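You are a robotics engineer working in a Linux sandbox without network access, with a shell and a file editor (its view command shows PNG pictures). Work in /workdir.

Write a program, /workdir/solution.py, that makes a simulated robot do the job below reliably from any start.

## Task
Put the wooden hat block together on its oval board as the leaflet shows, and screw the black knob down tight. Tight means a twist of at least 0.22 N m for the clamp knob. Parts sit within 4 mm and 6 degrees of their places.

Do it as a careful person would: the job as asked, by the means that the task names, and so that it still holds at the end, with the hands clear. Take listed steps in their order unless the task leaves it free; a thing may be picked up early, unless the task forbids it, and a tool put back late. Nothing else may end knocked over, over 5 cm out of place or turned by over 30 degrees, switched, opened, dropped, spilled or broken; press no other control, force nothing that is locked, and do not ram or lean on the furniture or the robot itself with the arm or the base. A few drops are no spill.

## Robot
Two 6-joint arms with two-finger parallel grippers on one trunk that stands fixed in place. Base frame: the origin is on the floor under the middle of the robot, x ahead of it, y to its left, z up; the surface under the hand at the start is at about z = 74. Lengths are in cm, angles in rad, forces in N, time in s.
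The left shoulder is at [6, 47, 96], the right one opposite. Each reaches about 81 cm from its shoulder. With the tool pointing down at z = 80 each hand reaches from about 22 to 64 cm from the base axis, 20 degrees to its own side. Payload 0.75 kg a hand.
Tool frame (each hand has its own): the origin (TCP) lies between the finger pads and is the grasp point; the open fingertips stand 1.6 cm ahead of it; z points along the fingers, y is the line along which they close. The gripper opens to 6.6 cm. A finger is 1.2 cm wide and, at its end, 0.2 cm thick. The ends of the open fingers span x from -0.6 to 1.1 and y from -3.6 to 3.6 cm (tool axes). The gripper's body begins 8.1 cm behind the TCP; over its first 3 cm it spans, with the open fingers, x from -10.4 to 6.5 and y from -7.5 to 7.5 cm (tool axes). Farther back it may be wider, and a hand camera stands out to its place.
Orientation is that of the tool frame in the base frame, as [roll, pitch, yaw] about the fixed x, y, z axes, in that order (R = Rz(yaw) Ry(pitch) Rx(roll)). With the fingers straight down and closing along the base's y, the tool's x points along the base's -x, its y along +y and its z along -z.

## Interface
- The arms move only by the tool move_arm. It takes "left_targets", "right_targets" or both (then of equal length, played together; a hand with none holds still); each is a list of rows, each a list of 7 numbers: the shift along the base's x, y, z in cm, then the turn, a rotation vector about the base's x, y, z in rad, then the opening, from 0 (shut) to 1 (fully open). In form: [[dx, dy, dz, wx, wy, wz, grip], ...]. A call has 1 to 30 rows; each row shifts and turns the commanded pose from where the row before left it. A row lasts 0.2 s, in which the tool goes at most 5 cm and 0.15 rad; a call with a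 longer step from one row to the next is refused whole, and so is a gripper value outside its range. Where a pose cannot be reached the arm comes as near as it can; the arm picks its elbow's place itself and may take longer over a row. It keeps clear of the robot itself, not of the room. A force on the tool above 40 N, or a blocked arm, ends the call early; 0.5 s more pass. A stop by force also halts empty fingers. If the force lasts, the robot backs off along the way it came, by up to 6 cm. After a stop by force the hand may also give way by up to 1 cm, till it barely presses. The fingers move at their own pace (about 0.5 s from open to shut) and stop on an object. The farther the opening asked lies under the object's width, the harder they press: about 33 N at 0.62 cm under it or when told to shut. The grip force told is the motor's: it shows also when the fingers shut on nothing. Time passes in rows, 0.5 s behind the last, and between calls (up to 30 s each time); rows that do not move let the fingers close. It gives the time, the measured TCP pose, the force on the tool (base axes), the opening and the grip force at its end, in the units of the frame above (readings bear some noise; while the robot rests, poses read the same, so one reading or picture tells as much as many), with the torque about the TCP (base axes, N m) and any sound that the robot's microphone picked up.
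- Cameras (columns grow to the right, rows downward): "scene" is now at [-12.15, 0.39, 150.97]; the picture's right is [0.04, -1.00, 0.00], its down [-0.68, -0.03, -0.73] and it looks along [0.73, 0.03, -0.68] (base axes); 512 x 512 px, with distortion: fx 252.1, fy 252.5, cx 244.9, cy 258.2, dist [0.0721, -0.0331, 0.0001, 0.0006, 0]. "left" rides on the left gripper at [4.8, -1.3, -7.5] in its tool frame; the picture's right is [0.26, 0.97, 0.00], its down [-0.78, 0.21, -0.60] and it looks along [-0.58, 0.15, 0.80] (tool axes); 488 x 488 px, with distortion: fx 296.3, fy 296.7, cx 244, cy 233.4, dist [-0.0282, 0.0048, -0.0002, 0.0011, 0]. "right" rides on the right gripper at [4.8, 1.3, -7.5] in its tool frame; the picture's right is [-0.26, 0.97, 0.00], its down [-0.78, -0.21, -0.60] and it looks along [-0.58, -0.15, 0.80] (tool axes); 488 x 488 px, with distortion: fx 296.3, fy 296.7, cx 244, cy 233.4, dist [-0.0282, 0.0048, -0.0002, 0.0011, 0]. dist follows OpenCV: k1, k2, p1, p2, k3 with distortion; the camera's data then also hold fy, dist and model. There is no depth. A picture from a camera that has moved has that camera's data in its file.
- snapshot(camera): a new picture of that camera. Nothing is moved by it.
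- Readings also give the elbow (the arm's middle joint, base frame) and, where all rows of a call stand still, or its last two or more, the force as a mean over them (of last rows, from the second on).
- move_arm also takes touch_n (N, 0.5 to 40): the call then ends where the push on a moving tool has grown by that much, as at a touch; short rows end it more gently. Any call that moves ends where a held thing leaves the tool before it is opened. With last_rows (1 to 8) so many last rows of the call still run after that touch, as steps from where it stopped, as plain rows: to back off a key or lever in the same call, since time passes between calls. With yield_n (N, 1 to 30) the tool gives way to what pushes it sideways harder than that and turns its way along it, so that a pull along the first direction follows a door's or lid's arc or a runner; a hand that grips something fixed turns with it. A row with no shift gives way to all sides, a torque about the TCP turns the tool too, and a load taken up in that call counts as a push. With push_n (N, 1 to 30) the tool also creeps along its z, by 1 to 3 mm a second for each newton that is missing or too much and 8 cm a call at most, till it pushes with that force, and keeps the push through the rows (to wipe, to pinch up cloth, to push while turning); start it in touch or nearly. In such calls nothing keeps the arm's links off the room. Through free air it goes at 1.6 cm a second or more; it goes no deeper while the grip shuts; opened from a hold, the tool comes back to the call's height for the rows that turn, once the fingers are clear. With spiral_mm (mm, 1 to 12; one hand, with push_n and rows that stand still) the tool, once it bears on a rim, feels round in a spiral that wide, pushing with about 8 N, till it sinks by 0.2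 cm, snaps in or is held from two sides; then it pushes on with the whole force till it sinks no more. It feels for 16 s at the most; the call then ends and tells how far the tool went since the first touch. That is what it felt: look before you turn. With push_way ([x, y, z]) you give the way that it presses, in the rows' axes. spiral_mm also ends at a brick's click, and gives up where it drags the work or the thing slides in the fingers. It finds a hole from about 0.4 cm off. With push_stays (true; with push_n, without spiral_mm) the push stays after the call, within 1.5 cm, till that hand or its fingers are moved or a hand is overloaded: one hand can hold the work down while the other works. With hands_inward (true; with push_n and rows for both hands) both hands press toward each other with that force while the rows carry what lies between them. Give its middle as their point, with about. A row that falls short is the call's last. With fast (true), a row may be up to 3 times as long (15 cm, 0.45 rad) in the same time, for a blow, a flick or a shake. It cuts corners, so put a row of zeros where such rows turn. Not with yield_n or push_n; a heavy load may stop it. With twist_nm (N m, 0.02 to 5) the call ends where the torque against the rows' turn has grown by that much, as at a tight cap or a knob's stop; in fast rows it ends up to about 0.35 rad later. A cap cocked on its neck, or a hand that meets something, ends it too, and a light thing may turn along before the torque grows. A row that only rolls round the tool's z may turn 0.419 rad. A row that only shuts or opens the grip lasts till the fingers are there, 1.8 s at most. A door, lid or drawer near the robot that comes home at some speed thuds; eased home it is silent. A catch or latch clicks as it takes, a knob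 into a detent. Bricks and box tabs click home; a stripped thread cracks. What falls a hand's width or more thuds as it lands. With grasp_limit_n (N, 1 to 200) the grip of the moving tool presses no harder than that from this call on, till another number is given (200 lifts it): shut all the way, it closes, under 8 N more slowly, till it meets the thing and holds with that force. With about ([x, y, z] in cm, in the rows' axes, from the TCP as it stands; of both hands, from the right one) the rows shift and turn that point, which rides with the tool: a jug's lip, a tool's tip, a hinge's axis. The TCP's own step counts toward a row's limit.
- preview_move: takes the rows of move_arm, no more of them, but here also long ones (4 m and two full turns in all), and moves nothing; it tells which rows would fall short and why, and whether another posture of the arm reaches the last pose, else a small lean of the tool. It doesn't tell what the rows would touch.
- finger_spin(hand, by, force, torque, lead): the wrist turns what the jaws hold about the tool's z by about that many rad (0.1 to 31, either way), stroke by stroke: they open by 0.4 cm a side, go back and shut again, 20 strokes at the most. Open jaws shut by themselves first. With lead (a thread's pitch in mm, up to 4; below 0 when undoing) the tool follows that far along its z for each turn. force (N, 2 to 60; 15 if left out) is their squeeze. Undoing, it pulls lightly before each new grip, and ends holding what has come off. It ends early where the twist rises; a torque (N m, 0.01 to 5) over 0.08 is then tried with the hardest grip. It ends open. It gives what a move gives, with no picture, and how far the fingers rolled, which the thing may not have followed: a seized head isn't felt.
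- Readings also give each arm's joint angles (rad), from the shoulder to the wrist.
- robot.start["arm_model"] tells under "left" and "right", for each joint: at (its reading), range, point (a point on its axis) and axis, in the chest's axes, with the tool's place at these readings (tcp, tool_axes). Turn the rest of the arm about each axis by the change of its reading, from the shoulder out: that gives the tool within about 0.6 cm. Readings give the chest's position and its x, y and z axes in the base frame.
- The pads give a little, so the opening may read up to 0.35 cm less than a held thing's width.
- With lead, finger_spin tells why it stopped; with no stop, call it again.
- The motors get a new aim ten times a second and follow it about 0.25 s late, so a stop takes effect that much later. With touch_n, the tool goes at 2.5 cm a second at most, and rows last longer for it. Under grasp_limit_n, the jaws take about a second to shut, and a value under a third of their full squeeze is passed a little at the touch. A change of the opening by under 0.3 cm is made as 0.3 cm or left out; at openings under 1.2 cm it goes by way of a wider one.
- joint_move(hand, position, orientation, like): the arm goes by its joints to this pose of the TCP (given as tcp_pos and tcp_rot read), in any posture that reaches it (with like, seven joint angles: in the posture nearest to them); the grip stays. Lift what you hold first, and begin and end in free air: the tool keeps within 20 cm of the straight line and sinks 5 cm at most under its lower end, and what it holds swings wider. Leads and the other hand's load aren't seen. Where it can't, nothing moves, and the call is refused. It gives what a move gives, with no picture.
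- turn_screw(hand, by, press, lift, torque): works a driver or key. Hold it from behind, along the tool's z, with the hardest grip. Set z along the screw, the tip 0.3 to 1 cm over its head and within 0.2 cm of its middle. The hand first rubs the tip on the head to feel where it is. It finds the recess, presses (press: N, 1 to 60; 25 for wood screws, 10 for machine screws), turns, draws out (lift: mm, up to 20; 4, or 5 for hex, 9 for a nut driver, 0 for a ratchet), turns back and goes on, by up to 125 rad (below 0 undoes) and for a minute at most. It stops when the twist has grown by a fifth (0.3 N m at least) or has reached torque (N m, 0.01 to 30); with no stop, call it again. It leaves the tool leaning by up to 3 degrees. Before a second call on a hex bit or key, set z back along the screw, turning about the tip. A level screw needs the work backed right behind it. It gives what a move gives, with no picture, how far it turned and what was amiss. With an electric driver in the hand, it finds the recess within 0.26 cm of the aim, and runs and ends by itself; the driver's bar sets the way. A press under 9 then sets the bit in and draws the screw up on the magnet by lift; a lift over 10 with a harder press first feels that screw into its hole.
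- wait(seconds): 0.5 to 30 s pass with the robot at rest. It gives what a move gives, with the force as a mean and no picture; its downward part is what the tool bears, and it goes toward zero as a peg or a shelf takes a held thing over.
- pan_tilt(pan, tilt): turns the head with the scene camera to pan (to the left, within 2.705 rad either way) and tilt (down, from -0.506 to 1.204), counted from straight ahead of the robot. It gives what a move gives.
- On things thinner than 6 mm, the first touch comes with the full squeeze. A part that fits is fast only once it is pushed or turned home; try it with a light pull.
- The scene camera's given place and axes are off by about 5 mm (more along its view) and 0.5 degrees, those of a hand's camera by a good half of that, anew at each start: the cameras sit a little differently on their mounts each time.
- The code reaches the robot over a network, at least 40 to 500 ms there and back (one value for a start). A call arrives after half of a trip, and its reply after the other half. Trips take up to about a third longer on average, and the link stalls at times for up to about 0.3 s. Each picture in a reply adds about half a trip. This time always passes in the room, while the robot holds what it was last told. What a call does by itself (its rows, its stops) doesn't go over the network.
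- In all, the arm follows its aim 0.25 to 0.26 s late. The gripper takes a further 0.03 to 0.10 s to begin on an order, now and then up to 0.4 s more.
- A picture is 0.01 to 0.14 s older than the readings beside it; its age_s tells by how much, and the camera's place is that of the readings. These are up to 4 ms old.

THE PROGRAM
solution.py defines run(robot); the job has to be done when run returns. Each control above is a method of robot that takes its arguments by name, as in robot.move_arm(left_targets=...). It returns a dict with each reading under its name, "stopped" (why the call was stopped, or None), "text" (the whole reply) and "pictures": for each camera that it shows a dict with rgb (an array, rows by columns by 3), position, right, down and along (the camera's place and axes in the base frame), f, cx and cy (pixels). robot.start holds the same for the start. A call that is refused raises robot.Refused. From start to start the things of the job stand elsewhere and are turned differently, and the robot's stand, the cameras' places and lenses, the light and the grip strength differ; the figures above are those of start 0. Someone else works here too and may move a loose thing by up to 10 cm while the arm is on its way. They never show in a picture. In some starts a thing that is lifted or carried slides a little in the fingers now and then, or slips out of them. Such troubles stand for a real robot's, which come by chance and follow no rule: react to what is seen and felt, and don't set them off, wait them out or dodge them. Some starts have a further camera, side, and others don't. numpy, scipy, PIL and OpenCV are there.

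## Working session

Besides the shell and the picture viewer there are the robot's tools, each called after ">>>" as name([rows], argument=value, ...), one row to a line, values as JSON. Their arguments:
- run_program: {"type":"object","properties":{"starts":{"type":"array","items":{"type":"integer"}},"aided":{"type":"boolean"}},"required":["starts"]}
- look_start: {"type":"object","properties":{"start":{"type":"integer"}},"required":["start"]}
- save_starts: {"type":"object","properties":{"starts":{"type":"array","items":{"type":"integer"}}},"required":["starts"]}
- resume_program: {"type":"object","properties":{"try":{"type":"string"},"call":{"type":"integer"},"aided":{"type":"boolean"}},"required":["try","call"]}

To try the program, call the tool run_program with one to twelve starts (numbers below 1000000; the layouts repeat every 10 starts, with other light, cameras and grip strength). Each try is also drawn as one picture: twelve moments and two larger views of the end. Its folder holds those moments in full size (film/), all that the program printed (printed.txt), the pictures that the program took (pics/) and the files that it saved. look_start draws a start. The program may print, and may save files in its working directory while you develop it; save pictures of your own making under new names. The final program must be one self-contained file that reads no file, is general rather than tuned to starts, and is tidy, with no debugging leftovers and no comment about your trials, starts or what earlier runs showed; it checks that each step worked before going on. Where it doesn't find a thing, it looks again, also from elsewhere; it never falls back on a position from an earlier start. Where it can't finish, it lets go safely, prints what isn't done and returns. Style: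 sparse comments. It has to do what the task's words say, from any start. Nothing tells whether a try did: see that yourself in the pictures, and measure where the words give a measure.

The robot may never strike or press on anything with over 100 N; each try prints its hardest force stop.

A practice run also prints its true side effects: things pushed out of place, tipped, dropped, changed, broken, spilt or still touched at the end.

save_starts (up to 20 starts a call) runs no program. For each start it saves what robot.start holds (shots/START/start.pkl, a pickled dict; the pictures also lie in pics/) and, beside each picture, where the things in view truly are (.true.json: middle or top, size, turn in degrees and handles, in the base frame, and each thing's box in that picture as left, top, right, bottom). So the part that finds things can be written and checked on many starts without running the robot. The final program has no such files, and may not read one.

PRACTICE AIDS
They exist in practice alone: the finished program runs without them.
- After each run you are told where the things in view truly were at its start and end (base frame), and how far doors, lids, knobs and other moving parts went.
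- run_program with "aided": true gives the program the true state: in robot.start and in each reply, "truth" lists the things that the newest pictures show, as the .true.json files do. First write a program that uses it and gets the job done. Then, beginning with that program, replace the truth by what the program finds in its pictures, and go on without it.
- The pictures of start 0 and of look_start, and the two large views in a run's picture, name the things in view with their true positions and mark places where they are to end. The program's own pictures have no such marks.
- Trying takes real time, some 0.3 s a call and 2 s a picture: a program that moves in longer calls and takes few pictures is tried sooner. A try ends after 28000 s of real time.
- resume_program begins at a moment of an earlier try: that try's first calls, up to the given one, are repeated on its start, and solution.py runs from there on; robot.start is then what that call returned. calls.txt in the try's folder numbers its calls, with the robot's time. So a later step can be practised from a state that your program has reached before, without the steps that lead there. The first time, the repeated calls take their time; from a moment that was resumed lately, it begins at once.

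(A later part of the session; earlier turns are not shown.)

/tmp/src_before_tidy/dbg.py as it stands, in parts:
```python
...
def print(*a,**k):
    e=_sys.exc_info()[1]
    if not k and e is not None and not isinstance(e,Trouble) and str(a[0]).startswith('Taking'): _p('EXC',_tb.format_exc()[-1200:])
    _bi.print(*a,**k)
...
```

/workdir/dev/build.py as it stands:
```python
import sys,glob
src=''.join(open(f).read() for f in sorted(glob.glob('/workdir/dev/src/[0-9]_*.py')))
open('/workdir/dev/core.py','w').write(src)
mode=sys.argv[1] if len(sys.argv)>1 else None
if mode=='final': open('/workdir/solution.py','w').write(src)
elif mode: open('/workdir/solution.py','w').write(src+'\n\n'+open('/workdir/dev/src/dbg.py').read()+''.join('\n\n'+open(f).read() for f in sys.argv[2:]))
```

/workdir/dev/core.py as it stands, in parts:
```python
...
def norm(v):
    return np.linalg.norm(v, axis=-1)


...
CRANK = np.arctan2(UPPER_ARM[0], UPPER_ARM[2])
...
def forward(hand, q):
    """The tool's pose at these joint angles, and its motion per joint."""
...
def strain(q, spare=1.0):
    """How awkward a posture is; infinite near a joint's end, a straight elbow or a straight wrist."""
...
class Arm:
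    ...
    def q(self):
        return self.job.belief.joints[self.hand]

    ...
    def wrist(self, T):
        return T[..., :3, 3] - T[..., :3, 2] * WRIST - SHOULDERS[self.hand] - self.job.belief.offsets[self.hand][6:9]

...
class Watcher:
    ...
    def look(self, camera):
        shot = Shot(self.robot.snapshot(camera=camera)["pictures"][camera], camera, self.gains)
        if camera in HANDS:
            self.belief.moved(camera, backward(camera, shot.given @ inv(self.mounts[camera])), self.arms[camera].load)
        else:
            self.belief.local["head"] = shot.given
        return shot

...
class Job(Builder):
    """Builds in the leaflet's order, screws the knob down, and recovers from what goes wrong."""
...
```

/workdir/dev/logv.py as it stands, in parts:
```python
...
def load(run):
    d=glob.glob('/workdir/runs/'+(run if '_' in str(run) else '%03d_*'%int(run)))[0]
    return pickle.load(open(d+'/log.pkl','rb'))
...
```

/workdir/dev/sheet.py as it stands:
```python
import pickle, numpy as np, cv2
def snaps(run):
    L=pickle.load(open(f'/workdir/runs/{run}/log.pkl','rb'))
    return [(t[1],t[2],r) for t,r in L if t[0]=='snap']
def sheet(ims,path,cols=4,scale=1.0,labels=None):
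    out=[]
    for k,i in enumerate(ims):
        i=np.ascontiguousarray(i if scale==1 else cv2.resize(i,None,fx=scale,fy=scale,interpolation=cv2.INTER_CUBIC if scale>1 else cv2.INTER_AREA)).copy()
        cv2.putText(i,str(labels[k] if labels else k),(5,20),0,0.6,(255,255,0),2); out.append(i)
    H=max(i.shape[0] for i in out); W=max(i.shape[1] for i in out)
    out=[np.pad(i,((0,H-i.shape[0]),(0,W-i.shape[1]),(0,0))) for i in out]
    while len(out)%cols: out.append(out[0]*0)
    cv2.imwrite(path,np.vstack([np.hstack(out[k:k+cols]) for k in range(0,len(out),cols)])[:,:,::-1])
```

View /tmp/v.png

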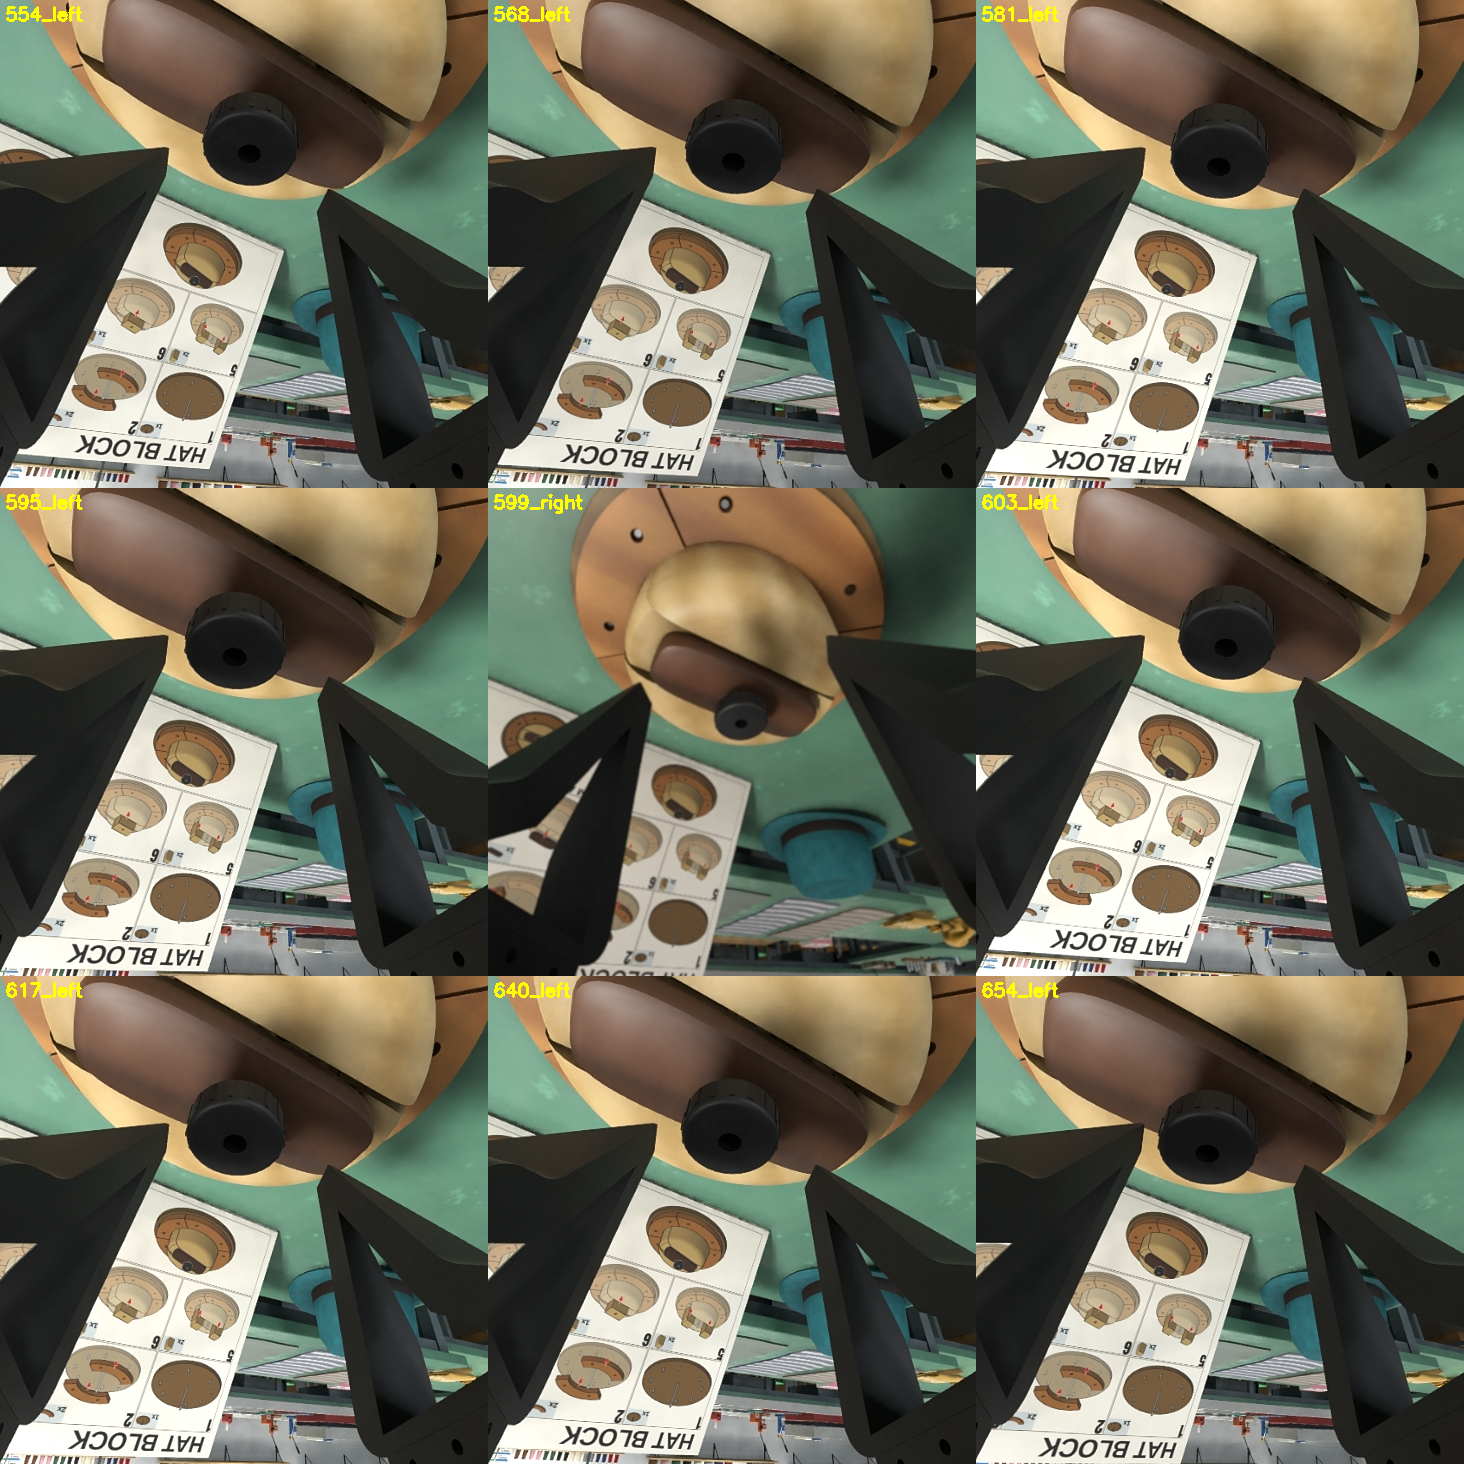

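```bash
cd /workdir/dev; sed -n 1,431p src/2_vision.py
```

```text
# ---------------------------------------------------------------- what is believed about the room

RESTING = np.array([1, 1, 0.004, 0.0005, 0.0005, 0.15])
SLACK = np.array([0.06] * 3 + [0.003] * 3)


class Belief:
    """Kalman filter over the arms' offsets, the cameras' mounts and every thing's pose on its carrier."""

    def __init__(self):
        self.slot, self.local, self.carrier, self.joints, self.offsets = {}, {}, {}, {}, {}
        self.P = np.zeros((0, 0))

    def reset(self, name, sigma):
        if name not in self.slot:
            self.slot[name] = len(self.P) + np.arange(len(sigma))
            self.P = np.pad(self.P, (0, len(sigma)))
        i = self.slot[name]
        self.P[i] = self.P[:, i] = 0
        self.P[i, i] = np.square(sigma)

    def add_arm(self, hand, q):
        """Offsets of the six joints and of the shoulder, and a slack that changes with each move."""
        self.joints[hand], self.offsets[hand] = q, np.zeros(15)
        self.reset(hand, np.r_[0.02, 0.015, 0.015, 0.05, 0.045, 0.05, 1.2, 1.2, 1.2, SLACK])
        self.measure(self.track(hand)[1][:3], np.zeros(3), [0.5] * 3)

    def moved(self, hand, q, loaded):
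        keep = np.exp(-norm(q - self.joints[hand]) / 0.4)
        self.joints[hand] = q
        i = self.slot[hand][9:]
        self.offsets[hand][9:] *= keep
        self.P[i] *= keep
        self.P[:, i] *= keep
        self.P[i, i] += (1 - keep ** 2) * (SLACK * (2 if loaded else 1)) ** 2

    def put(self, name, pose, sigma, carrier=None):
        self.local[name], self.carrier[name] = inv(self.pose(carrier)) @ pose, carrier
        self.reset(name, sigma)

    def loosen(self, name, sigma):
        self.P[self.slot[name], self.slot[name]] += np.square(sigma)

    def spread(self, name):
        return np.sqrt(self.P[self.slot[name], self.slot[name]])

    def forget(self, name):
        self.local.pop(name, None)
        self.carrier.pop(name, None)

    def track(self, name):
        """A pose in the base frame, and its motion per element of the state."""
        J = np.zeros((6, len(self.P)))
        if name is None:
            return np.eye(4), J
        i = self.slot[name]
        if name in HANDS:
            offsets = self.offsets[name]
            T, by_joint = forward(name, self.joints[name] + offsets[:6])
            J[:, i] = np.c_[by_joint, np.eye(6)[:, :3], np.eye(6)]
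            return shifted(nudge(T, offsets[9:]), offsets[6:9]), J
        base, J = self.track(self.carrier[name])
        T = base @ self.local[name]
        J[:3] += np.cross(J[3:].T, T[:3, 3] - base[:3, 3]).T
        J[:3, i[:3]] = J[3:, i[3:]] = base[:3, :3]
        return T, J

    def pose(self, name):
        return self.track(name)[0]

    def posed(self, hand, q):
        """The belief as it would be with an arm at other joint readings."""
        belief = copy.copy(self)
        belief.joints = {**self.joints, hand: q}
        return belief

    def solve(self, hand, T):
        """The joint readings at which the tool truly has this pose."""
        offsets = self.offsets[hand]
        return backward(hand, nudge(shifted(T, -offsets[6:9]), -offsets[9:])) - offsets[:6]

    def shift(self, x):
        for hand, offsets in self.offsets.items():
            offsets += x[self.slot[hand]]
        for name, T in self.local.items():
            self.local[name] = nudge(T, x[self.slot[name]])

    def measure(self, J, miss, sigma):
        gain = np.linalg.solve(J @ self.P @ J.T + np.diag(np.square(sigma)), J @ self.P).T
        self.shift(gain @ miss)
        self.P = self.P - gain @ J @ self.P

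    def sighted(self, name, camera, seen):
        """Takes a thing's rough pose in a camera's frame into account, unless it is too far from where it was."""
        for sigma in (0.3, 0.1):
            (T, J), (C, by_camera) = self.track(name), self.track(camera)
            J = J - by_camera
            J[:3] -= np.cross(by_camera[3:].T, T[:3, 3] - C[:3, 3]).T
            miss = gap(C @ seen, T)
            if miss[:2] @ np.linalg.solve(J[:2] @ self.P @ J[:2].T + 0.4 ** 2 * np.eye(2), miss[:2]) > 16:
                raise Trouble(f"the {name} has been moved")
            self.measure(J, miss, sigma * np.array([1, 1, 1, 0.07, 0.07, 0.07]))


# ---------------------------------------------------------------- pictures

class Shot:
    """A picture with its lens, balanced in colour by the green of the table."""

    def __init__(self, picture, camera, gains):
        self.camera = camera + " camera"
        self.f = np.array([picture["f"], picture.get("fy", picture["f"])])
        self.middle = np.array([picture["cx"], picture["cy"]])
        self.dist = np.asarray(picture.get("dist", np.zeros(5)), float)
        u, _, vt = np.linalg.svd(np.c_[picture["right"], picture["down"], picture["along"]])
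        self.given = frame(u @ vt, picture["position"])
        image = cv2.GaussianBlur(np.asarray(picture["rgb"], np.float32), (0, 0), 0.6)
        self.size = np.array(image.shape[1::-1])
        r, g, b = np.log(image + 8).transpose(2, 0, 1)
        table = (g - r > 0.18) & (g - b > 0.06) & (g - b < 0.35) & (g > 4.2)
        if camera not in gains and table.sum() > 8000:
            gains[camera] = np.array([89, 125, 104]) / np.median(image[table], axis=0)
        self.gain = np.float32(gains.get(camera, np.ones(3)))
        self.image = image * self.gain

    def pixels(self, P):
        z = np.maximum(P[..., 2], 0.05)
        x, y = np.clip(P[..., 0] / z, -1.6, 1.6), np.clip(P[..., 1] / z, -1.6, 1.6)
        k1, k2, p1, p2, k3 = self.dist
        r = np.minimum(x * x + y * y, 2.4)
        g = 1 + r * (k1 + r * (k2 + r * k3))
        u = x * g + 2 * p1 * x * y + p2 * (r + 2 * x * x)
        v = y * g + 2 * p2 * x * y + p1 * (r + 2 * y * y)
        return np.stack([u, v], -1) * self.f + self.middle

    def inside(self, uv, margin):
        return np.all((uv > margin) & (uv < self.size - 1 - margin), axis=-1)

    def silhouette(self, shape, T):
        mask = np.zeros(self.image.shape[:2], np.uint8)
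        for _, V, _, _ in shape.solids:
            V = apply(T, V)
            if V[:, 2].max() > 1:
                cv2.fillConvexPoly(mask, cv2.convexHull(self.pixels(V).round().astype(np.int32)), 1)
        return mask


def sample(image, uv, outside=None):
    flat = np.float32(uv).reshape(-1, uv.shape[-2], 2)
    border = dict(borderMode=cv2.BORDER_REPLICATE) if outside is None else dict(borderValue=(outside,) * 4)
    return cv2.remap(image, flat, None, cv2.INTER_LINEAR, **border).reshape(uv.shape[:-1] + image.shape[2:])


def likeness(colours, kind):
    """How well colours suit a kind of thing, from 0 to 1."""
    r, g, b = np.moveaxis(np.log(colours + 8), -1, 0)
    green = g - (r + b) / 2
    if kind == "table":
        return ramp(g - r, 0.05, 0.15) * ramp(g - b, 0.0, 0.06)
    if kind == "hat":
        return ramp(b - r, 0.2, 0.4)
    if kind == "leaflet":
        return ramp(r, 4.7, 5.0) * ramp(green, 0.14, 0.08) * ramp(r - b, 0.35, 0.2)
    if kind == "knob":
        dark = np.maximum(ramp(green, 0.2, 0.13) * ramp(g, 4.95, 4.65), ramp(g, 4.35, 4.1))
        return dark * ramp(np.abs(r - b), 0.28, 0.18)
    if kind == "bar":
        return ramp(r - g, -0.14, -0.04) * ramp(r - b, -0.04, 0.05) * ramp(g, 4.95, 4.6)
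    return ramp(r - b, 0.1, 0.22) * ramp(r - g, -0.15, -0.07)


def hidden(eye, P, shape, grow):
    """Which points a shape hides from an eye, all given in the shape's frame."""
    rays = P - eye
    out = np.zeros(len(P), bool)
    for planes, _, mid, radius in shape.solids:
        t = np.clip(rays @ (mid - eye) / np.sum(rays * rays, 1), 0, 1)
        near = np.nonzero(~out & (norm(eye + rays * t[:, None] - mid) < radius + grow + 0.1))[0]
        if len(near):
            rate = rays[near] @ planes[:, :3].T
            t = (grow - planes[:, :3] @ eye - planes[:, 3]) / np.where(np.abs(rate) < 1e-9, 1e-9, rate)
            out[near] = np.where(rate <= -1e-9, t, 0).max(1).clip(0) < np.where(rate > -1e-9, t, 1).min(1).clip(max=1)
    return out


def outline(shape, eye, spacing):
    """Points along a shape's visible edges: place, direction, way outward, whether on the rim, and tag."""
    view = eye - shape.A
    front1, front2 = np.sum(view * shape.n1, 1) > 0, np.sum(view * shape.n2, 1) > 0
    k = np.nonzero((front1 != front2) | (shape.crease & front1))[0]
    A, B = shape.A[k], shape.B[k]
    length = norm(np.cross(unit(A - eye), unit(B - eye))) * np.where(shape.tag[k] == PLAIN, 1, 1.5)
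    total = np.r_[0, np.cumsum(length)]
    at = np.arange(spacing / 2, total[-1], spacing)
    i = np.searchsorted(total, at) - 1
    P, tangent, k = A[i] + (B - A)[i] * ((at - total[i]) / length[i])[:, None], unit(B - A)[i], k[i]
    out = unit(np.cross(tangent, P - eye))
    out *= np.where(np.sum(out * (shape.n1[k] + shape.n2[k]), 1) < 0, -1, 1)[:, None]
    seen = ~hidden(eye, P, shape, -0.04)
    return P[seen], tangent[seen], out[seen], (front1 != front2)[k][seen], shape.tag[k][seen]


def contour(shot, shape, T, others):
    """The edges that a picture should show of a shape at the pose T in the camera's frame."""
    eye = inv(T)[:3, 3]
    P, tangent, out, rim, tag = outline(shape, eye, min(4.0 / shot.f[0], 0.6 / norm(eye)))
    P, tangent, out = apply(T, P), tangent @ T[:3, :3].T, out @ T[:3, :3].T
    uv = shot.pixels(P)
    keep = shot.inside(uv, 4) & (P[:, 2] > 1.5)
    for other, pose, grow in others:
        back = inv(pose)
        keep[keep] = ~hidden(back[:3, 3], apply(back, P[keep]), other, grow)
    P, uv, tangent, out = P[keep], uv[keep], tangent[keep], out[keep]
    motion = np.stack([shot.pixels(P + 1e-3 * e) - uv for e in np.eye(3)], -1) * 1e3
    normal = unit(np.einsum("nij,nj->ni", motion, tangent))[:, ::-1] * (1, -1)
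    normal *= np.where(np.einsum("ni,nij,nj->n", normal, motion, out) < 0, -1, 1)[:, None]
    return dict(P=P, uv=uv, normal=normal, slope=np.einsum("ni,nij->nj", normal, motion), rim=rim[keep], tag=tag[keep])


def weights(c):
    return np.where(c["tag"] == STEEL, 0.3, np.where(c["rim"] | (c["tag"] == HOLE), 1, 0.4))


def edges_near(shot, c, kind, reach):
    """Per contour point the offsets of the likeliest picture edges along its normal, and their merit."""
    d = np.arange(-reach - 4, reach + 5, dtype=np.float32)
    line = c["uv"][:, None] + d[None, :, None] * c["normal"][:, None]
    along = c["normal"][:, ::-1] * (1, -1) * np.where(c["tag"] == PLAIN, 1.2, 0.6)[:, None]
    profile = sum(sample(shot.image, line + s * along[:, None]) for s in range(-2, 3)) / 5
    step = profile[:, 2:] - profile[:, :-2]
    base = cv2.blur(profile, (7, 1))[:, 1:-1] + 6
    light = np.sum(step * unit(base), 2)
    power = np.sqrt(light ** 2 + 9 * np.maximum(np.sum(step * step, 2) - light ** 2, 0))
    mid, before, after = power[:, 3:-3], power[:, 2:-4], power[:, 4:-2]
    sharp = np.maximum(mid - 0.7 * np.minimum(power[:, :-6], power[:, 6:]), 0) / (norm(base[:, 3:-3]) + 60)
    merit = ((mid > before) & (mid >= after)) * sharp ** 2 / (sharp ** 2 + 0.06 ** 2)
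    if kind in ("finger", "thumb"):
        merit *= likeness(profile[:, 2:-6], "knob") * (1 - 0.9 * likeness(profile[:, 6:-2], "knob"))
    elif kind not in ("knob", "leaflet"):
        inner = np.log(profile[:, 2:-6] + 8)
        merit *= np.where(c["tag"][:, None] == PLAIN, 0.05 + 0.95 * ramp(inner[..., 0] - inner[..., 1], -0.2, -0.08), 1)
    offsets = d[4:-4] + np.clip(0.5 * (before - after) / np.minimum(before - 2 * mid + after, -1e-6), -0.5, 0.5)
    best = np.argsort(-merit, axis=1)[:, :5]
    return np.take_along_axis(offsets, best, 1), np.take_along_axis(merit, best, 1)


def match(offsets, merit, at, sigma):
    """Soft choice among the edges near the expected offset: aim and trust per point."""
    w = merit * np.exp(-0.5 * ((offsets - at[:, None]) / sigma[:, None]) ** 2)
    return (w * w * offsets).sum(1) / ((w * w).sum(1) + 1e-12), w.sum(1) / (w.sum(1) + 0.25)


def bodies(belief):
    return [name for name in belief.local if kind_of(name) in SHAPES]


def occluders(poses, name, fitted):
    return [(SHAPES[kind_of(other)], pose, -0.03 if other == "board" else 0.12 if other in fitted else 0.25)
            for other, pose in poses.items() if other != name]


def prospect(belief, shot, names):
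    """How well a picture through this lens would pin these things down sideways, from 0 to 1."""
    C = belief.pose(shot.camera)
    poses = {name: inv(C) @ belief.pose(name) for name in bodies(belief)}
    contours = [contour(shot, SHAPES[kind_of(name)], poses[name], occluders(poses, name, names)) for name in names]
    S = unit(np.vstack([c["slope"] for c in contours]) @ C[:2, :3].T)
    return min(np.linalg.eigvalsh(S.T @ S)[0] / 15, 1) * min(max(weights(c).sum() for c in contours) / 45, 1)


def in_view(belief, shot, name):
    """The share of a thing that lies in a picture with nothing before it."""
    C, P = belief.pose(shot.camera), apply(belief.pose(name), SHAPES[kind_of(name)].skin)
    free = shot.inside(shot.pixels(apply(inv(C), P)), 4)
    for other in set(bodies(belief)) - {name, "board"}:
        back = inv(belief.pose(other))
        free &= ~hidden(apply(back, C[:3, 3]), apply(back, P), SHAPES[kind_of(other)], 0)
    return free.mean()


def fit(belief, shot, names, widest=10.0):
    """Fits the things' edges to a picture. Gives the new belief and, per thing, (share of edges found, count)."""
    belief = copy.deepcopy(belief)
    n = len(belief.P)
    P = np.pad(belief.P, (0, 6 * len(names)))
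    P[n:, n:] = np.diag(np.tile([0.012] * 3 + [0.001] * 3, len(names)) ** 2)
    prior, total = np.linalg.inv(P), np.zeros(len(P))
    for scales in ((1, 0.7, 0.5, 0.35), (0.3, 0.2, 0.12), (0.06, 0, 0)):
        C, by_camera = belief.track(shot.camera)
        poses = {name: inv(C) @ belief.pose(name) for name in bodies(belief)}
        rows, found, owners, contours = [], [], [], {}
        for i, name in enumerate(names):
            own = slice(n + 6 * i, n + 6 * i + 6)
            T, by_body = belief.track(name)
            c = contour(shot, SHAPES[kind_of(name)], inv(C) @ nudge(T, total[own]), occluders(poses, name, names))
            if kind_of(name) in ("finger", "thumb"):
                c = {key: v[c["rim"] & (apply(inv(poses[name]), c["P"])[:, 2] > -3.3)] for key, v in c.items()}
            if len(c["uv"]) < 6:
                continue
            S, W = c["slope"] @ C[:3, :3].T, apply(C, c["P"])
            J = np.zeros((len(S), len(P)))
            J[:, own] = np.c_[S, np.cross(W - T[:3, 3], S)]
            J[:, :n] = J[:, own] @ by_body - np.c_[S, np.cross(W - C[:3, 3], S)] @ by_camera
            spread = np.minimum(np.sqrt(np.sum(J @ P * J, 1)), widest)
            found.append(np.c_[(*edges_near(shot, c, kind_of(name), int(5 + 2.5 * scales[0] * spread.max())), spread)])
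            rows.append(J)
            owners += [name] * len(J)
            contours[name] = c
        if not rows:
            return belief, {}
        J, found, x = np.vstack(rows), np.vstack(found), np.zeros(len(P))
        for scale in scales:
            sigma = np.hypot(1.0, scale * found[:, 10])
            aim, trust = match(found[:, :5], found[:, 5:10], J @ x, sigma)
            weighted = J.T * (0.4 * trust / sigma ** 2)
            information = weighted @ J + prior
            x = np.linalg.solve(information, weighted @ aim - prior @ total)
        belief.shift(x)
        total += x
    belief.P = np.linalg.inv(information)[:n, :n]
    belief.P = (belief.P + belief.P.T) / 2
    trust = match(found[:, :5], found[:, 5:10], J @ x, np.full(len(J), 0.8))[1]
    shares = {}
    for name, c in contours.items():
        found = ramp(trust[np.array(owners) == name], 0.2, 0.6)
        shares[name] = (np.average(found, weights=weights(c)), weights(c).sum())
    return belief, shares


def probes(shape, eye):
    """Points just inside, just outside and well inside a shape's rim, for an eye near this one."""
    key = (*np.round(unit(eye - shape.core) / 0.14), np.round(np.log(norm(eye - shape.core)) / 0.3))
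    if key not in shape.outlines:
        P, _, out, rim, tag = outline(shape, eye, 0.25 / norm(eye))
        k = np.nonzero(rim & (tag == PLAIN))[0]
        k = k[np.linspace(0, len(k) - 1, 48).astype(int)]
        shape.outlines[key] = np.stack([P[k] + d * out[k] for d in (-0.55, 0.55, -1.3)])
    return shape.outlines[key]


def colour_map(belief, shot, kind, skip, distance, fresh=None):
    """Likeness to a kind, with the log colours. Other known things mask it out, or weigh it by fresh if given."""
    image = cv2.GaussianBlur(shot.image, (0, 0), max(0.4, 0.12 * shot.f[0] / distance))
    glare = 0.85 * (kind in (*PAIRS, "centre")) * ramp(image[..., 0] / shot.gain[0], 236, 250)
    like = cv2.GaussianBlur(np.maximum(likeness(image, kind), glare), (0, 0), max(0.4, 0.25 * shot.f[0] / distance))
    back, known, masked = inv(belief.pose(shot.camera)), np.zeros(like.shape, bool), np.zeros(like.shape, bool)
    for name in bodies(belief):
        if skip not in (name, belief.carrier[name]):
            area = shot.silhouette(SHAPES[kind_of(name)], back @ belief.pose(name)) > 0
            if fresh is not None and belief.carrier[name] not in HANDS:
                known |= area
            elif name not in ("board", "leaflet", "hat"):
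                masked |= area
    like = np.where(masked, -1, like if fresh is None else like * np.where(known, fresh, 1))
    return np.dstack([like, np.log(image + 8)]).astype(np.float32)


def changes(shot, before):
    """How far each pixel differs from an earlier picture of the same view, from 0 to 1."""
    change = cv2.GaussianBlur(np.log((shot.image + 8) / (before.image + 8)), (0, 0), 0.8)
    return ramp(norm(change - np.median(change, (0, 1))), 0.04, 0.2)


def resemblance(colours, uv):
    """How well probes (..., 3, 48, 2) find a thing's colour inside its rim and another outside."""
    inner, outer, deep = np.moveaxis(sample(colours, uv, -1), -3, 0)
    contrast = np.maximum(1 - outer[..., 0], 0.7 * ramp(norm(inner[..., 1:] - outer[..., 1:]), 0.1, 0.5))
    contrast = np.where(outer[..., 0] < 0, 0.7, contrast)
    score = inner[..., 0] * (0.25 + 0.75 * contrast) * (0.5 + 0.5 * deep[..., 0].clip(0))
    return np.where(inner[..., 0] < 0, 0.4, score).mean(-1)


TURNS = dict(board=(np.pi, 16), long=(2 * np.pi, 48), short=(2 * np.pi, 40), side=(2 * np.pi, 40), end=(2 * np.pi, 20),
             centre=(np.pi, 12), bar=(np.pi, 18), knob=(np.pi, 1), leaflet=(2 * np.pi, 90), hat=(np.pi, 1))


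def search(belief, shot, name, spots, count):
    """The likeliest poses of a thing that stands on the table at one of these spots, best first."""
    kind = kind_of(name)
    shape, C = SHAPES[kind], belief.pose(shot.camera)
    back, distance = inv(C), norm(np.r_[spots.mean(0), TABLE] - C[:3, 3])
    colours = colour_map(belief, shot, kind, name, distance)
    span, steps = TURNS[kind]
    turned = frame(about(2, np.arange(steps) * span / steps), UP * (TABLE + FEET * (kind == "board")))
    like = sample(colours, shot.pixels(apply(back, level(spots, TABLE + shape.core[2])))[:, None], -1)[:, 0, 0]
    likely = spots[(like > 0.4) | (kind == "leaflet") | ((like < 0) & (distance < 50))]
    tiles = np.unique(np.floor(likely / min(12, 0.2 * distance)), axis=0, return_inverse=True)[1]
    scores, poses = [], []
    for tile in np.unique(tiles):
        here = likely[tiles.ravel() == tile]
        centred = shifted(turned, np.r_[here.mean(0), 0])
        P = np.array([apply(back @ T, probes(shape, apply(inv(T), C[:3, 3]))) for T in centred])
        uv = shot.pixels(P)
        motion = np.float32([shot.pixels(P + back[:3, k]) - shot.pixels(P - back[:3, k]) for k in (0, 1)]) / 2
        for part in np.array_split(here, len(here) // 100 + 1):
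            score = resemblance(colours, np.float32(uv) + np.tensordot(np.float32(part - here.mean(0)), motion, 1))
            for i, k in zip(*np.nonzero(score > max(0.4, score.max() - 0.2))):
                scores.append(score[i, k])
                poses.append(shifted(turned[k], np.r_[part[i], 0]))
    return distinct(np.array(poses), np.array(scores), count, 2.2, 0.6)


def distinct(poses, scores, count, shift, turn):
    """The best poses that differ by at least this shift or turn."""
    best = []
    while len(scores) and len(best) < count:
        best.append(poses[scores.argmax()])
        change = poses - best[-1]
        apart = (norm(change[:, :3, 3]) > shift) | (norm(change[:, :3, :3]).max(1) > turn)
        scores, poses = scores[apart], poses[apart]
    return best


def appearance(shot, colours, shape, poses):
    """The colour scores of a shape at many poses in the camera's frame."""
    eyes = -np.einsum("nij,ni->nj", poses[:, :3, :3], poses[:, :3, 3])
    aspects = np.round(unit(eyes - shape.core) / 0.14)
    _, first, which = np.unique(aspects, axis=0, return_index=True, return_inverse=True)
    P = np.array([probes(shape, eye).reshape(-1, 3) for eye in eyes[first]])
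    batches = np.array_split(np.arange(len(poses)), len(poses) // 2000 + 1)
    pixels = (shot.pixels(apply(poses[k], P[which.ravel()[k]])).reshape(len(k), 3, -1, 2) for k in batches)
    return np.concatenate([resemblance(colours, uv) for uv in pixels])


def looks_right(belief, shot, name):
    """The colour score of a thing at its believed pose."""
    T = inv(belief.pose(shot.camera)) @ belief.pose(name)
    colours = colour_map(belief, shot, kind_of(name), name, norm(T[:3, 3]))
    return appearance(shot, colours, SHAPES[kind_of(name)], T[None])[0]
```

```bash
cd /workdir; cat runs/060_start34/pics/595_left.json | tr -d ' \n'; echo; ls runs/060_start34/pics | grep png | tr '\n' ' ' | cut -c1-2600; echo; cat dev/dtools.py | head -60
```

```text
{"position":[38.72,-3.01,97.69],"right":[-0.4013,0.9091,-0.1122],"down":[0.5108,0.3237,0.7965],"along":[0.7604,0.2623,-0.5941],"f":296.3,"cx":244.0,"cy":233.4,"fy":296.7,"dist":[-0.0282,0.0048,-0.0002,0.0011,0],"model":"radial","age_s":0.033}
000_left.png 000_right.png 000_scene.png 010_scene.png 013_left.png 016_left.png 018_left.png 021_left.png 024_scene.png 026_right.png 029_right.png 032_right.png 035_right.png 039_scene.png 040_scene.png 043_right.png 047_right.png 053_right.png 057_right.png 064_right.png 069_right.png 074_right.png 077_right.png 079_right.png 083_right.png 085_scene.png 087_left.png 091_left.png 095_left.png 098_left.png 101_left.png 104_left.png 106_left.png 109_left.png 112_scene.png 114_right.png 118_right.png 125_right.png 127_right.png 133_right.png 135_right.png 138_right.png 142_right.png 144_scene.png 146_left.png 149_left.png 155_left.png 157_left.png 163_left.png 165_left.png 167_left.png 171_left.png 174_left.png 176_scene.png 178_left.png 181_left.png 188_left.png 193_scene.png 195_left.png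 197_scene.png 199_right.png 201_scene.png 203_right.png 206_right.png 214_right.png 218_right.png 223_right.png 225_right.png 228_right.png 231_right.png 233_scene.png 235_left.png 238_left.png 244_left.png 248_left.png 250_left.png 252_left.png 255_left.png 258_left.png 261_scene.png 264_left.png 267_left.png 274_left.png 281_scene.png 283_left.png 285_scene.png 287_right.png 289_scene.png 291_left.png 294_left.png 299_left.png 306_left.png 313_scene.png 315_right.png 320_right.png 328_right.png 333_right.png 337_right.png 339_right.png 344_right.png 346_right.png 348_right.png 351_right.png 353_right.png 355_right.png 357_right.png 363_right.png 366_right.png 369_scene.png 371_left.png 374_left.png 376_left.png 378_left.png 381_left.png 387_left.png 392_left.png 395_left.png 397_left.png 400_left.png 402_left.png 408_left.png 411_left.png 415_scene.png 417_right.png 420_right.png 426_right.png 429_right.png 433_right.png 437_right.png 439_right.png 444_right.png 447_right.png 449_scene.png 452_left.png 455_left.png 461_left.png 464_left.png 468_left.png 471_left.png 473_left.png 475_left.png 477_left.png 479_left.png 482_left.png 485_left.png 487_scene.png 489_right.png 491_scene.png 493_left.png 496_left.png 501_left.png 503_left.png 507_left.png 511_left.png 514_left.png 516_left.png 518_left.png 521_left.png 524_scene.png 526_left.png 539_left.png 554_left.png 568_left.png 581_left.png 595_left.png 597_scene.png 599_right.png 601_scene.png 603_left.png 617_left.png 620_scene.png 622_right.png 624_scene.png 626_left.png 640_left.png 654_left.png 

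import sys; sys.path.insert(0,'/workdir/dev')
import pickle,time,glob,json
from core import *
from sheet import sheet, snaps
np.set_printoptions(precision=3,suppress=True,linewidth=200)
NAMES={'block board':'board','long brim piece':'long','short brim piece':'short','crown side piece':'side','crown end piece':'end','centre block':'centre','dark crease bar':'bar','clamp knob':'knob','leaflet':'leaflet'}
def truth_poses(things): return [(NAMES[t['name']],frame(about(2,np.radians(t['yaw'])),[t['centre'][0],t['centre'][1],t['foot_top_z'][0]])) for t in things if t['name'] in NAMES]
def overlay(belief,shot,names=None,scale=2,gamma=.8,crop=None):
    im=cv2.resize((255*(shot.image.clip(0,255)/255.)**gamma).astype(np.uint8),None,fx=scale,fy=scale,interpolation=cv2.INTER_CUBIC)
    back=inv(belief.pose(shot.camera)); poses={n:back@belief.pose(n) for n in bodies(belief)}
    for n in names or poses:
        c=contour(shot,SHAPES[kind_of(n)],poses[n],[(SHAPES[kind_of(o)],p,-.03) for o,p in poses.items() if o!=n])
        for p in c['uv']:
            q=((p+.5)*scale-.5)*16; cv2.circle(im,(int(q[0]),int(q[1])),int(5*scale+3),(0,255,255),-1,cv2.LINE_AA,4)
    if crop: im=im[int(crop[1]*scale):int(crop[3]*scale),int(crop[0]*scale):int(crop[2]*scale)]
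    return im
```

>>> save_starts(starts=[32,34])

```text
shots/32: start.pkl, pics/000_scene.true.json, pics/000_right.true.json, pics/000_left.true.json
shots/34: start.pkl, pics/000_scene.true.json, pics/000_right.true.json, pics/000_left.true.json
```

```bash
cd /workdir; ls runs/060_start32/pics | grep png | sed 's/.png//' | tr '\n' ' ' | cut -c1-2600; echo; uniq -c runs/060_start32/printed.txt; cat dev/smoke2.py | head -50; cat dev/ed.py
```

```text
000_left 000_right 000_scene 010_scene 013_left 016_scene 019_left 022_left 025_left 027_left 030_scene 032_right 035_right 038_right 040_right 043_scene 044_scene 047_left 051_left 055_left 058_left 063_left 067_left 069_left 072_left 075_left 079_scene 081_right 085_right 091_right 094_right 099_right 104_right 106_right 108_right 111_right 115_scene 117_left 120_left 125_left 128_left 132_left 134_left 137_left 142_left 144_scene 146_right 151_right 155_right 158_right 163_right 167_right 169_right 171_right 174_right 178_right 180_scene 182_left 185_left 192_left 198_scene 200_left 202_scene 204_left 206_scene 208_right 211_right 218_right 226_right 230_right 234_right 239_right 241_right 245_right 248_right 251_scene 253_left 256_left 262_left 267_left 271_left 273_left 277_left 280_left 284_scene 286_right 289_right 294_right 302_right 308_scene 310_left 313_left 321_left 327_left 333_left 335_left 337_left 341_left 345_left 347_left 350_right 353_left 367_left 369_scene 372_right 375_right 381_right 387_right 392_right 396_right 398_right 400_right 402_right 405_right 407_right 409_right 412_right 414_right 416_right 418_right 420_right 424_right 431_scene 433_left 436_right 438_scene 441_right 444_right 450_right 453_right 

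      1 Taking it up afresh: the board has been moved.
      1 Taking it up afresh: the crown side piece left the fingers.
     44 Taking it up afresh: the right arm does not reach.
      1 Not done: a crown side piece is not in its place; a crown end piece is not in its place; a centre block is not in its place; a crease bar is not in its place; a clamp knob is not in its place; the knob is not known to be tight.
import sys,os,pickle,glob,tempfile
sys.path.insert(0,'/workdir/dev')
import numpy as np, cv2
run,n=sys.argv[1].split(':'); L=pickle.load(open(f'/workdir/runs/{run}/log.pkl','rb')); i=int(n)-L.get('base',0)
def un(r):
    r=dict(r); r['pictures']={c:p if np.ndim(p['rgb'])==3 else {**p,'rgb':cv2.imdecode(p['rgb'],1)} for c,p in (r.get('pictures') or {}).items()}; return r
st=un([e[2] for e in L['log'][:i+1] if isinstance(e[2],dict) and 'left_tcp_pos' in e[2]][-1])
src=open('/workdir/solution.py').read(); os.chdir(tempfile.mkdtemp())
class R:
    class Refused(Exception): pass
    start=st; n=0
    def __getattr__(s,name):
        def f(**k):
            R.n+=1
            if R.n>int(sys.argv[2]): raise KeyboardInterrupt('smoke end')
            return un(L['log'][i+R.n][2])
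        return f
g={'__name__':'nowhere'}
exec(compile(src,'solution','exec'),g)
try: g['run'](R())
except KeyboardInterrupt as e: print('ok',e)
print(open('log.txt').read()[:1800])
B,V,M,J,D=('/workdir/dev/src/'+f for f in ('1_base.py','2_vision.py','3_motion.py','4_job.py','dbg.py'))
def sub(path, old, new, n=1):
    s=open(path).read(); assert s.count(old)==n,(path,old,s.count(old)); open(path,'w').write(s.replace(old,new))
def between(path,a,b,new):
    s=open(path).read(); i=s.index(a); j=s.index(b,i); open(path,'w').write(s[:i]+new+s[j:])
```

```bash
cd /workdir; python - <<'E'
import cv2,numpy as np
d='runs/060_start32/pics/'
fs='341_left 345_left 347_left 350_right 353_left 367_left 387_right 392_right 396_right 398_right 402_right 405_right 407_right 412_right 416_right 420_right 433_left 436_right 450_right 453_right'.split()
ims=[]
for f in fs:
    im=cv2.resize(cv2.imread(d+f+'.png'),(390,390)); cv2.putText(im,f,(5,20),0,.6,(0,255,255),2); ims.append(im)
cv2.imwrite('/tmp/v.png',np.vstack([np.hstack(ims[i:i+5]) for i in range(0,20,5)]))
E
```

```text
(no output)
```

View /tmp/v.png

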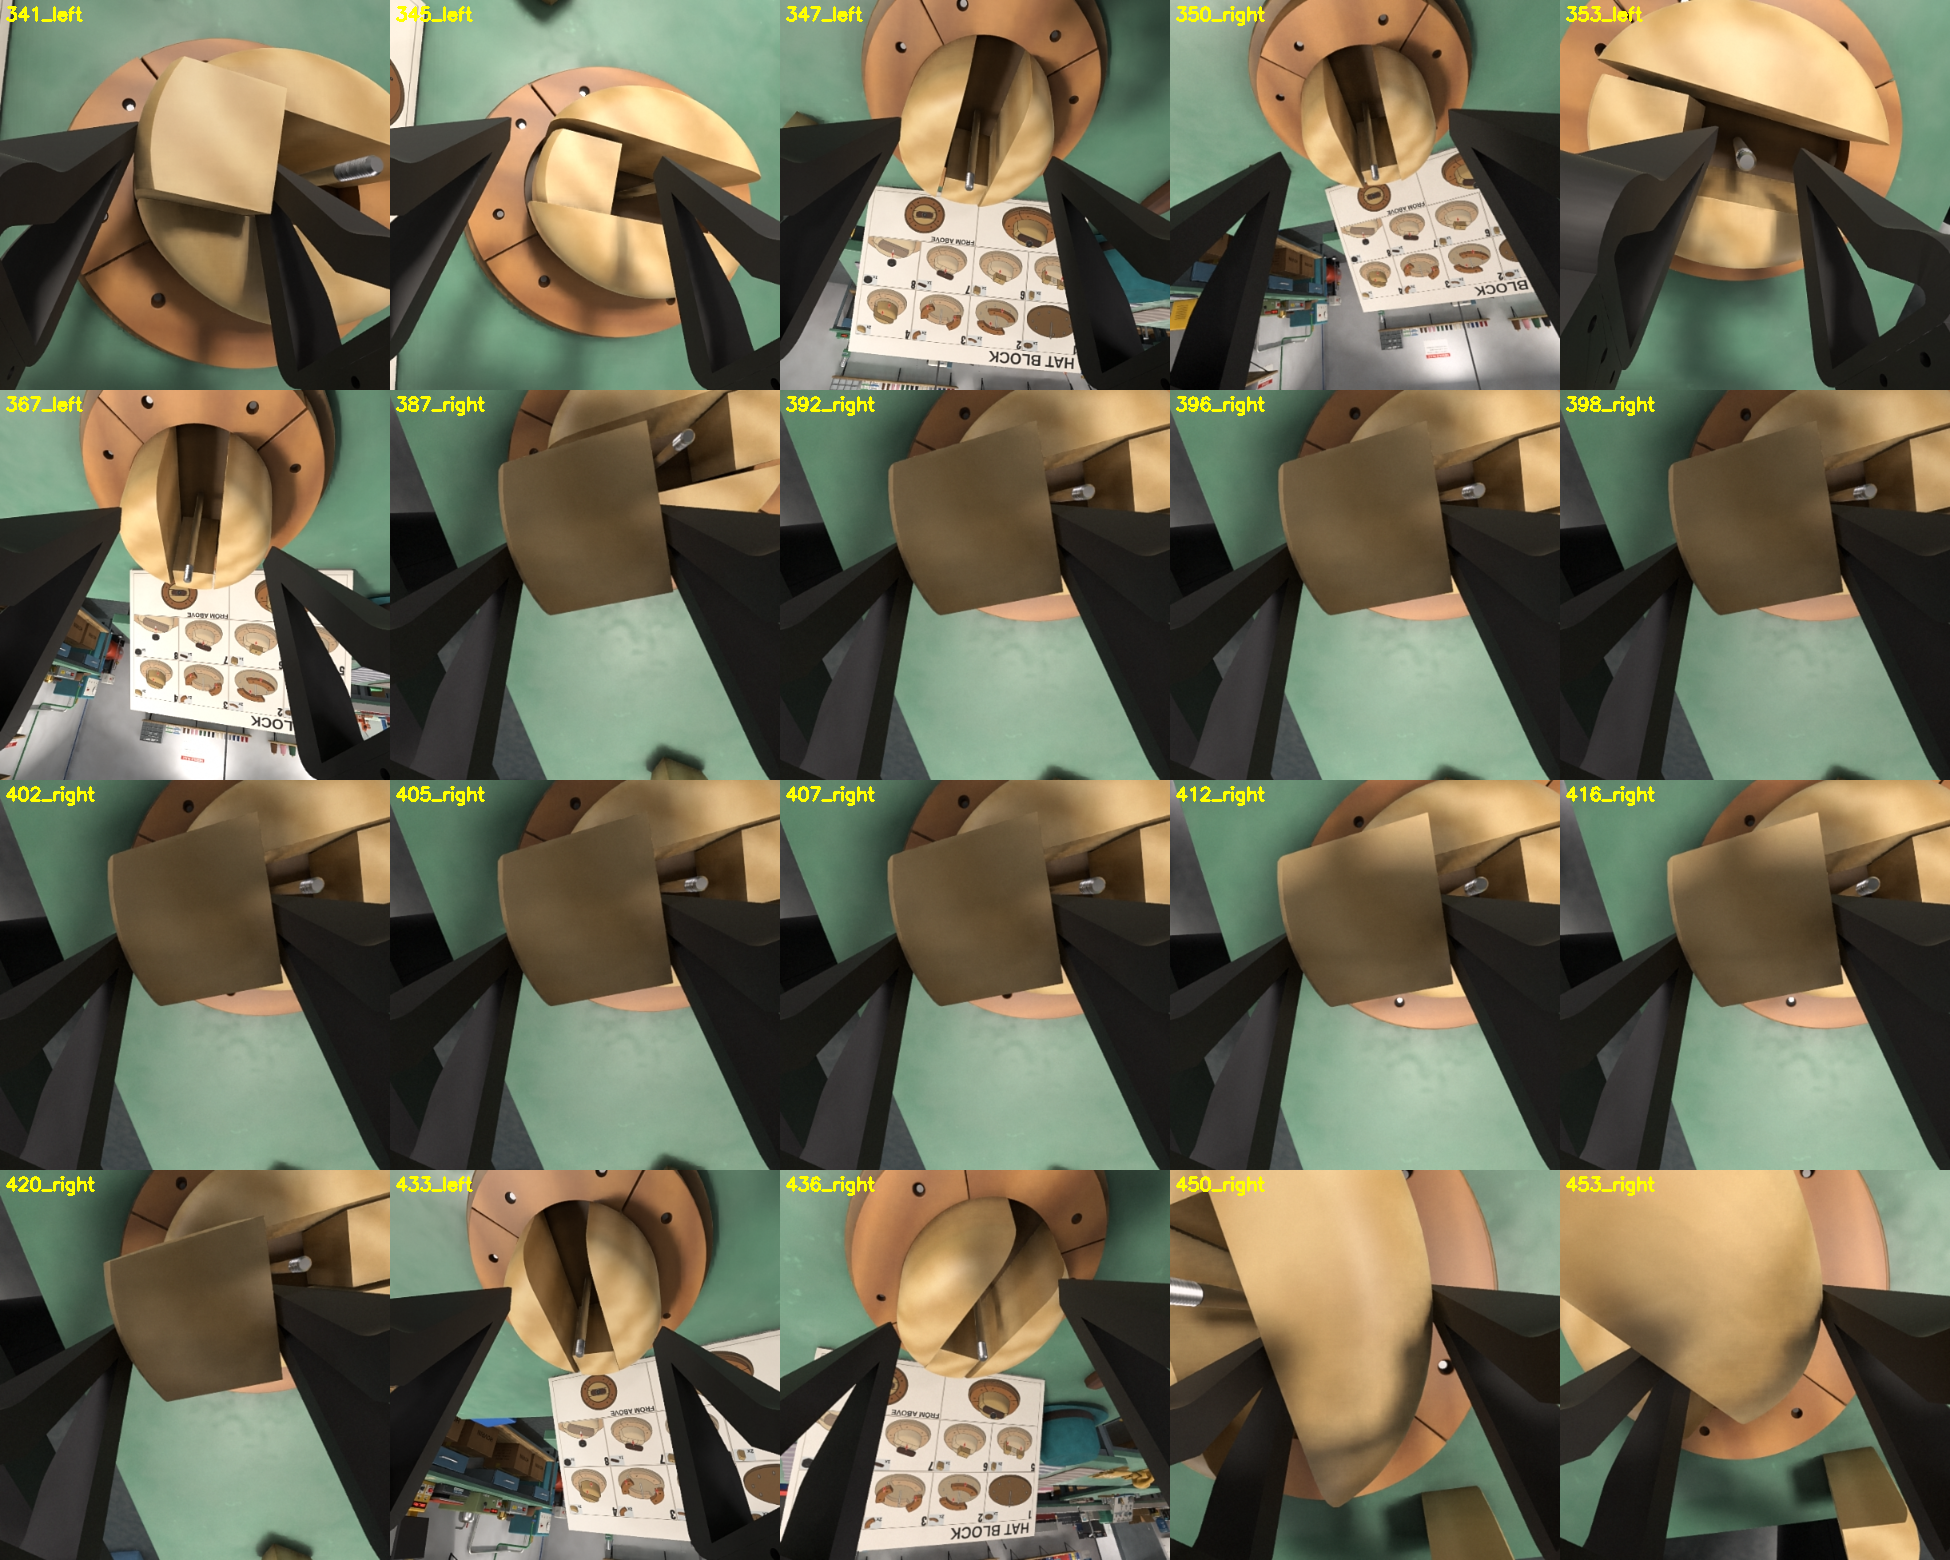

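```bash
cd /workdir/dev; python build.py >/dev/null; cat > offl.py <<'E'
from dtools import *
def pic(run,tag):
    d=f'/workdir/runs/{run}/pics/{tag}'; p=json.load(open(d+'.json')); p['rgb']=cv2.imread(d+'.png')[...,::-1].copy(); return p
class Fake:
    class Refused(Exception): pass
    def __init__(s,run):
        s.run=run; s.start=pickle.load(open('/workdir/shots/%s/start.pkl'%run.split('start')[1],'rb')); s.next=None
    def snapshot(s,camera): return dict(pictures={camera:pic(s.run,s.next)})
def see(job,tag):
    job.robot.next=tag; return job.look(tag.split('_')[1])
def tags(run): return sorted(f.split('/')[-1][:-4] for f in glob.glob(f'/workdir/runs/{run}/pics/*.png'))
def fm(m): return '(%.2f %.2f %.2f | %.1f %.1f %.1f)'%(*m[:3],*np.degrees(m[3:]))
E
python - <<'E'
from offl import *
for run,ts in (('060_start32','387_right 392_right 398_right 407_right 412_right 414_right 416_right 418_right 420_right 424_right 444_right 450_right 453_right'),('060_start34','526_left 539_left 554_left 568_left 581_left 595_left 603_left 617_left 640_left 654_left')):
    job=Job(Fake(run))
    for t in ts.split():
        s=see(job,t); h=t.split('_')[1]; q=job.arms[h].q; T=forward(h,q)[0]
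        print(t,q.round(2),'bend %.2f'%(q[2]-CRANK),T[:3,3].round(1),'lean %.0f'%np.degrees(np.arccos(-T[2,2])),strain(q,0).round(2),'wrist %.1f'%norm(job.arms[h].wrist(T)))
E
```

```text
387_right [0.81 0.59 1.13 0.21 1.17 2.22] bend 0.93 [42.2 -3.7 94.2] lean 18 0.01 wrist 54.1
392_right [0.84 0.71 0.96 0.2  1.23 2.26] bend 0.76 [42.6 -0.7 93.2] lean 18 0.01 wrist 56.2
398_right [0.84 0.7  0.96 0.2  1.22 2.27] bend 0.77 [42.4 -0.6 93.3] lean 18 0.01 wrist 56.2
407_right [0.84 0.72 0.97 0.21 1.2  2.26] bend 0.78 [42.5 -0.4 92. ] lean 18 0.01 wrist 56.1
412_right [0.81 0.63 1.13 0.32 1.06 2.17] bend 0.93 [42.4 -1.1 92.7] lean 25 0.02 wrist 54.1
414_right [0.81 0.64 1.12 0.31 1.08 2.18] bend 0.92 [42.4 -1.1 92.6] lean 24 0.02 wrist 54.2
416_right [0.81 0.64 1.11 0.31 1.08 2.18] bend 0.92 [42.4 -1.  92.6] lean 24 0.02 wrist 54.3
418_right [0.84 0.73 0.96 0.19 1.21 2.27] bend 0.76 [42.9 -0.7 91.6] lean 17 0.01 wrist 56.2
420_right [0.84 0.74 0.89 0.18 1.29 2.29] bend 0.70 [42.8 -0.9 93.3] lean 16 0.01 wrist 56.9
424_right [0.98 0.59 1.49 0.12 1.16 0.82] bend 1.29 [29.8 -7.7 83.3] lean 8 0.0 wrist 48.3
444_right [ 0.96  0.73  1.17 -0.54  1.02 -2.03] bend 0.97 [46.3 -4.3 87.7] lean 31 0.06 wrist 53.5
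450_right [ 0.97  0.77  1.18 -0.55  0.99 -2.01] bend 0.99 [45.9 -4.2 85.1] lean 30 0.06 wrist 53.4
453_right [ 0.97  0.78  1.04 -0.45  1.13 -2.08] bend 0.84 [45.6 -3.  87.9] lean 27 0.04 wrist 55.3
526_left [-0.97  1.    0.45  0.27  1.53 -1.15] bend 0.26 [44.7 -0.7 91.3] lean 17 1.01 wrist 60.1
539_left [-0.97  1.    0.45  0.26  1.53 -1.14] bend 0.26 [44.9 -0.6 91.4] lean 17 1.01 wrist 60.1
554_left [-0.97  1.01  0.42  0.26  1.55 -1.13] bend 0.22 [45.  -0.8 91.9] lean 18 1.01 wrist 60.2
568_left [-0.97  1.02  0.42  0.26  1.55 -1.13] bend 0.22 [45.  -0.7 91.5] lean 17 1.01 wrist 60.2
581_left [-0.97  1.03  0.41  0.26  1.55 -1.12] bend 0.21 [45.  -0.8 91.5] lean 17 1.01 wrist 60.2
595_left [-0.97  1.05  0.35  0.27  1.58 -1.12] bend 0.15 [45.3 -0.9 92. ] lean 18 inf wrist 60.4
603_left [-0.97  1.03  0.4   0.26  1.55 -1.12] bend 0.20 [45.1 -0.8 91.4] lean 18 1.01 wrist 60.3
617_left [-0.97  1.03  0.38  0.27  1.57 -1.12] bend 0.19 [45.1 -0.8 91.9] lean 18 1.01 wrist 60.3
640_left [-0.97  1.03  0.41  0.27  1.55 -1.12] bend 0.22 [45.  -0.7 91.4] lean 18 1.01 wrist 60.2
654_left [-0.97  1.06  0.33  0.26  1.59 -1.12] bend 0.14 [45.1 -1.  91.8] lean 18 inf wrist 60.4
```

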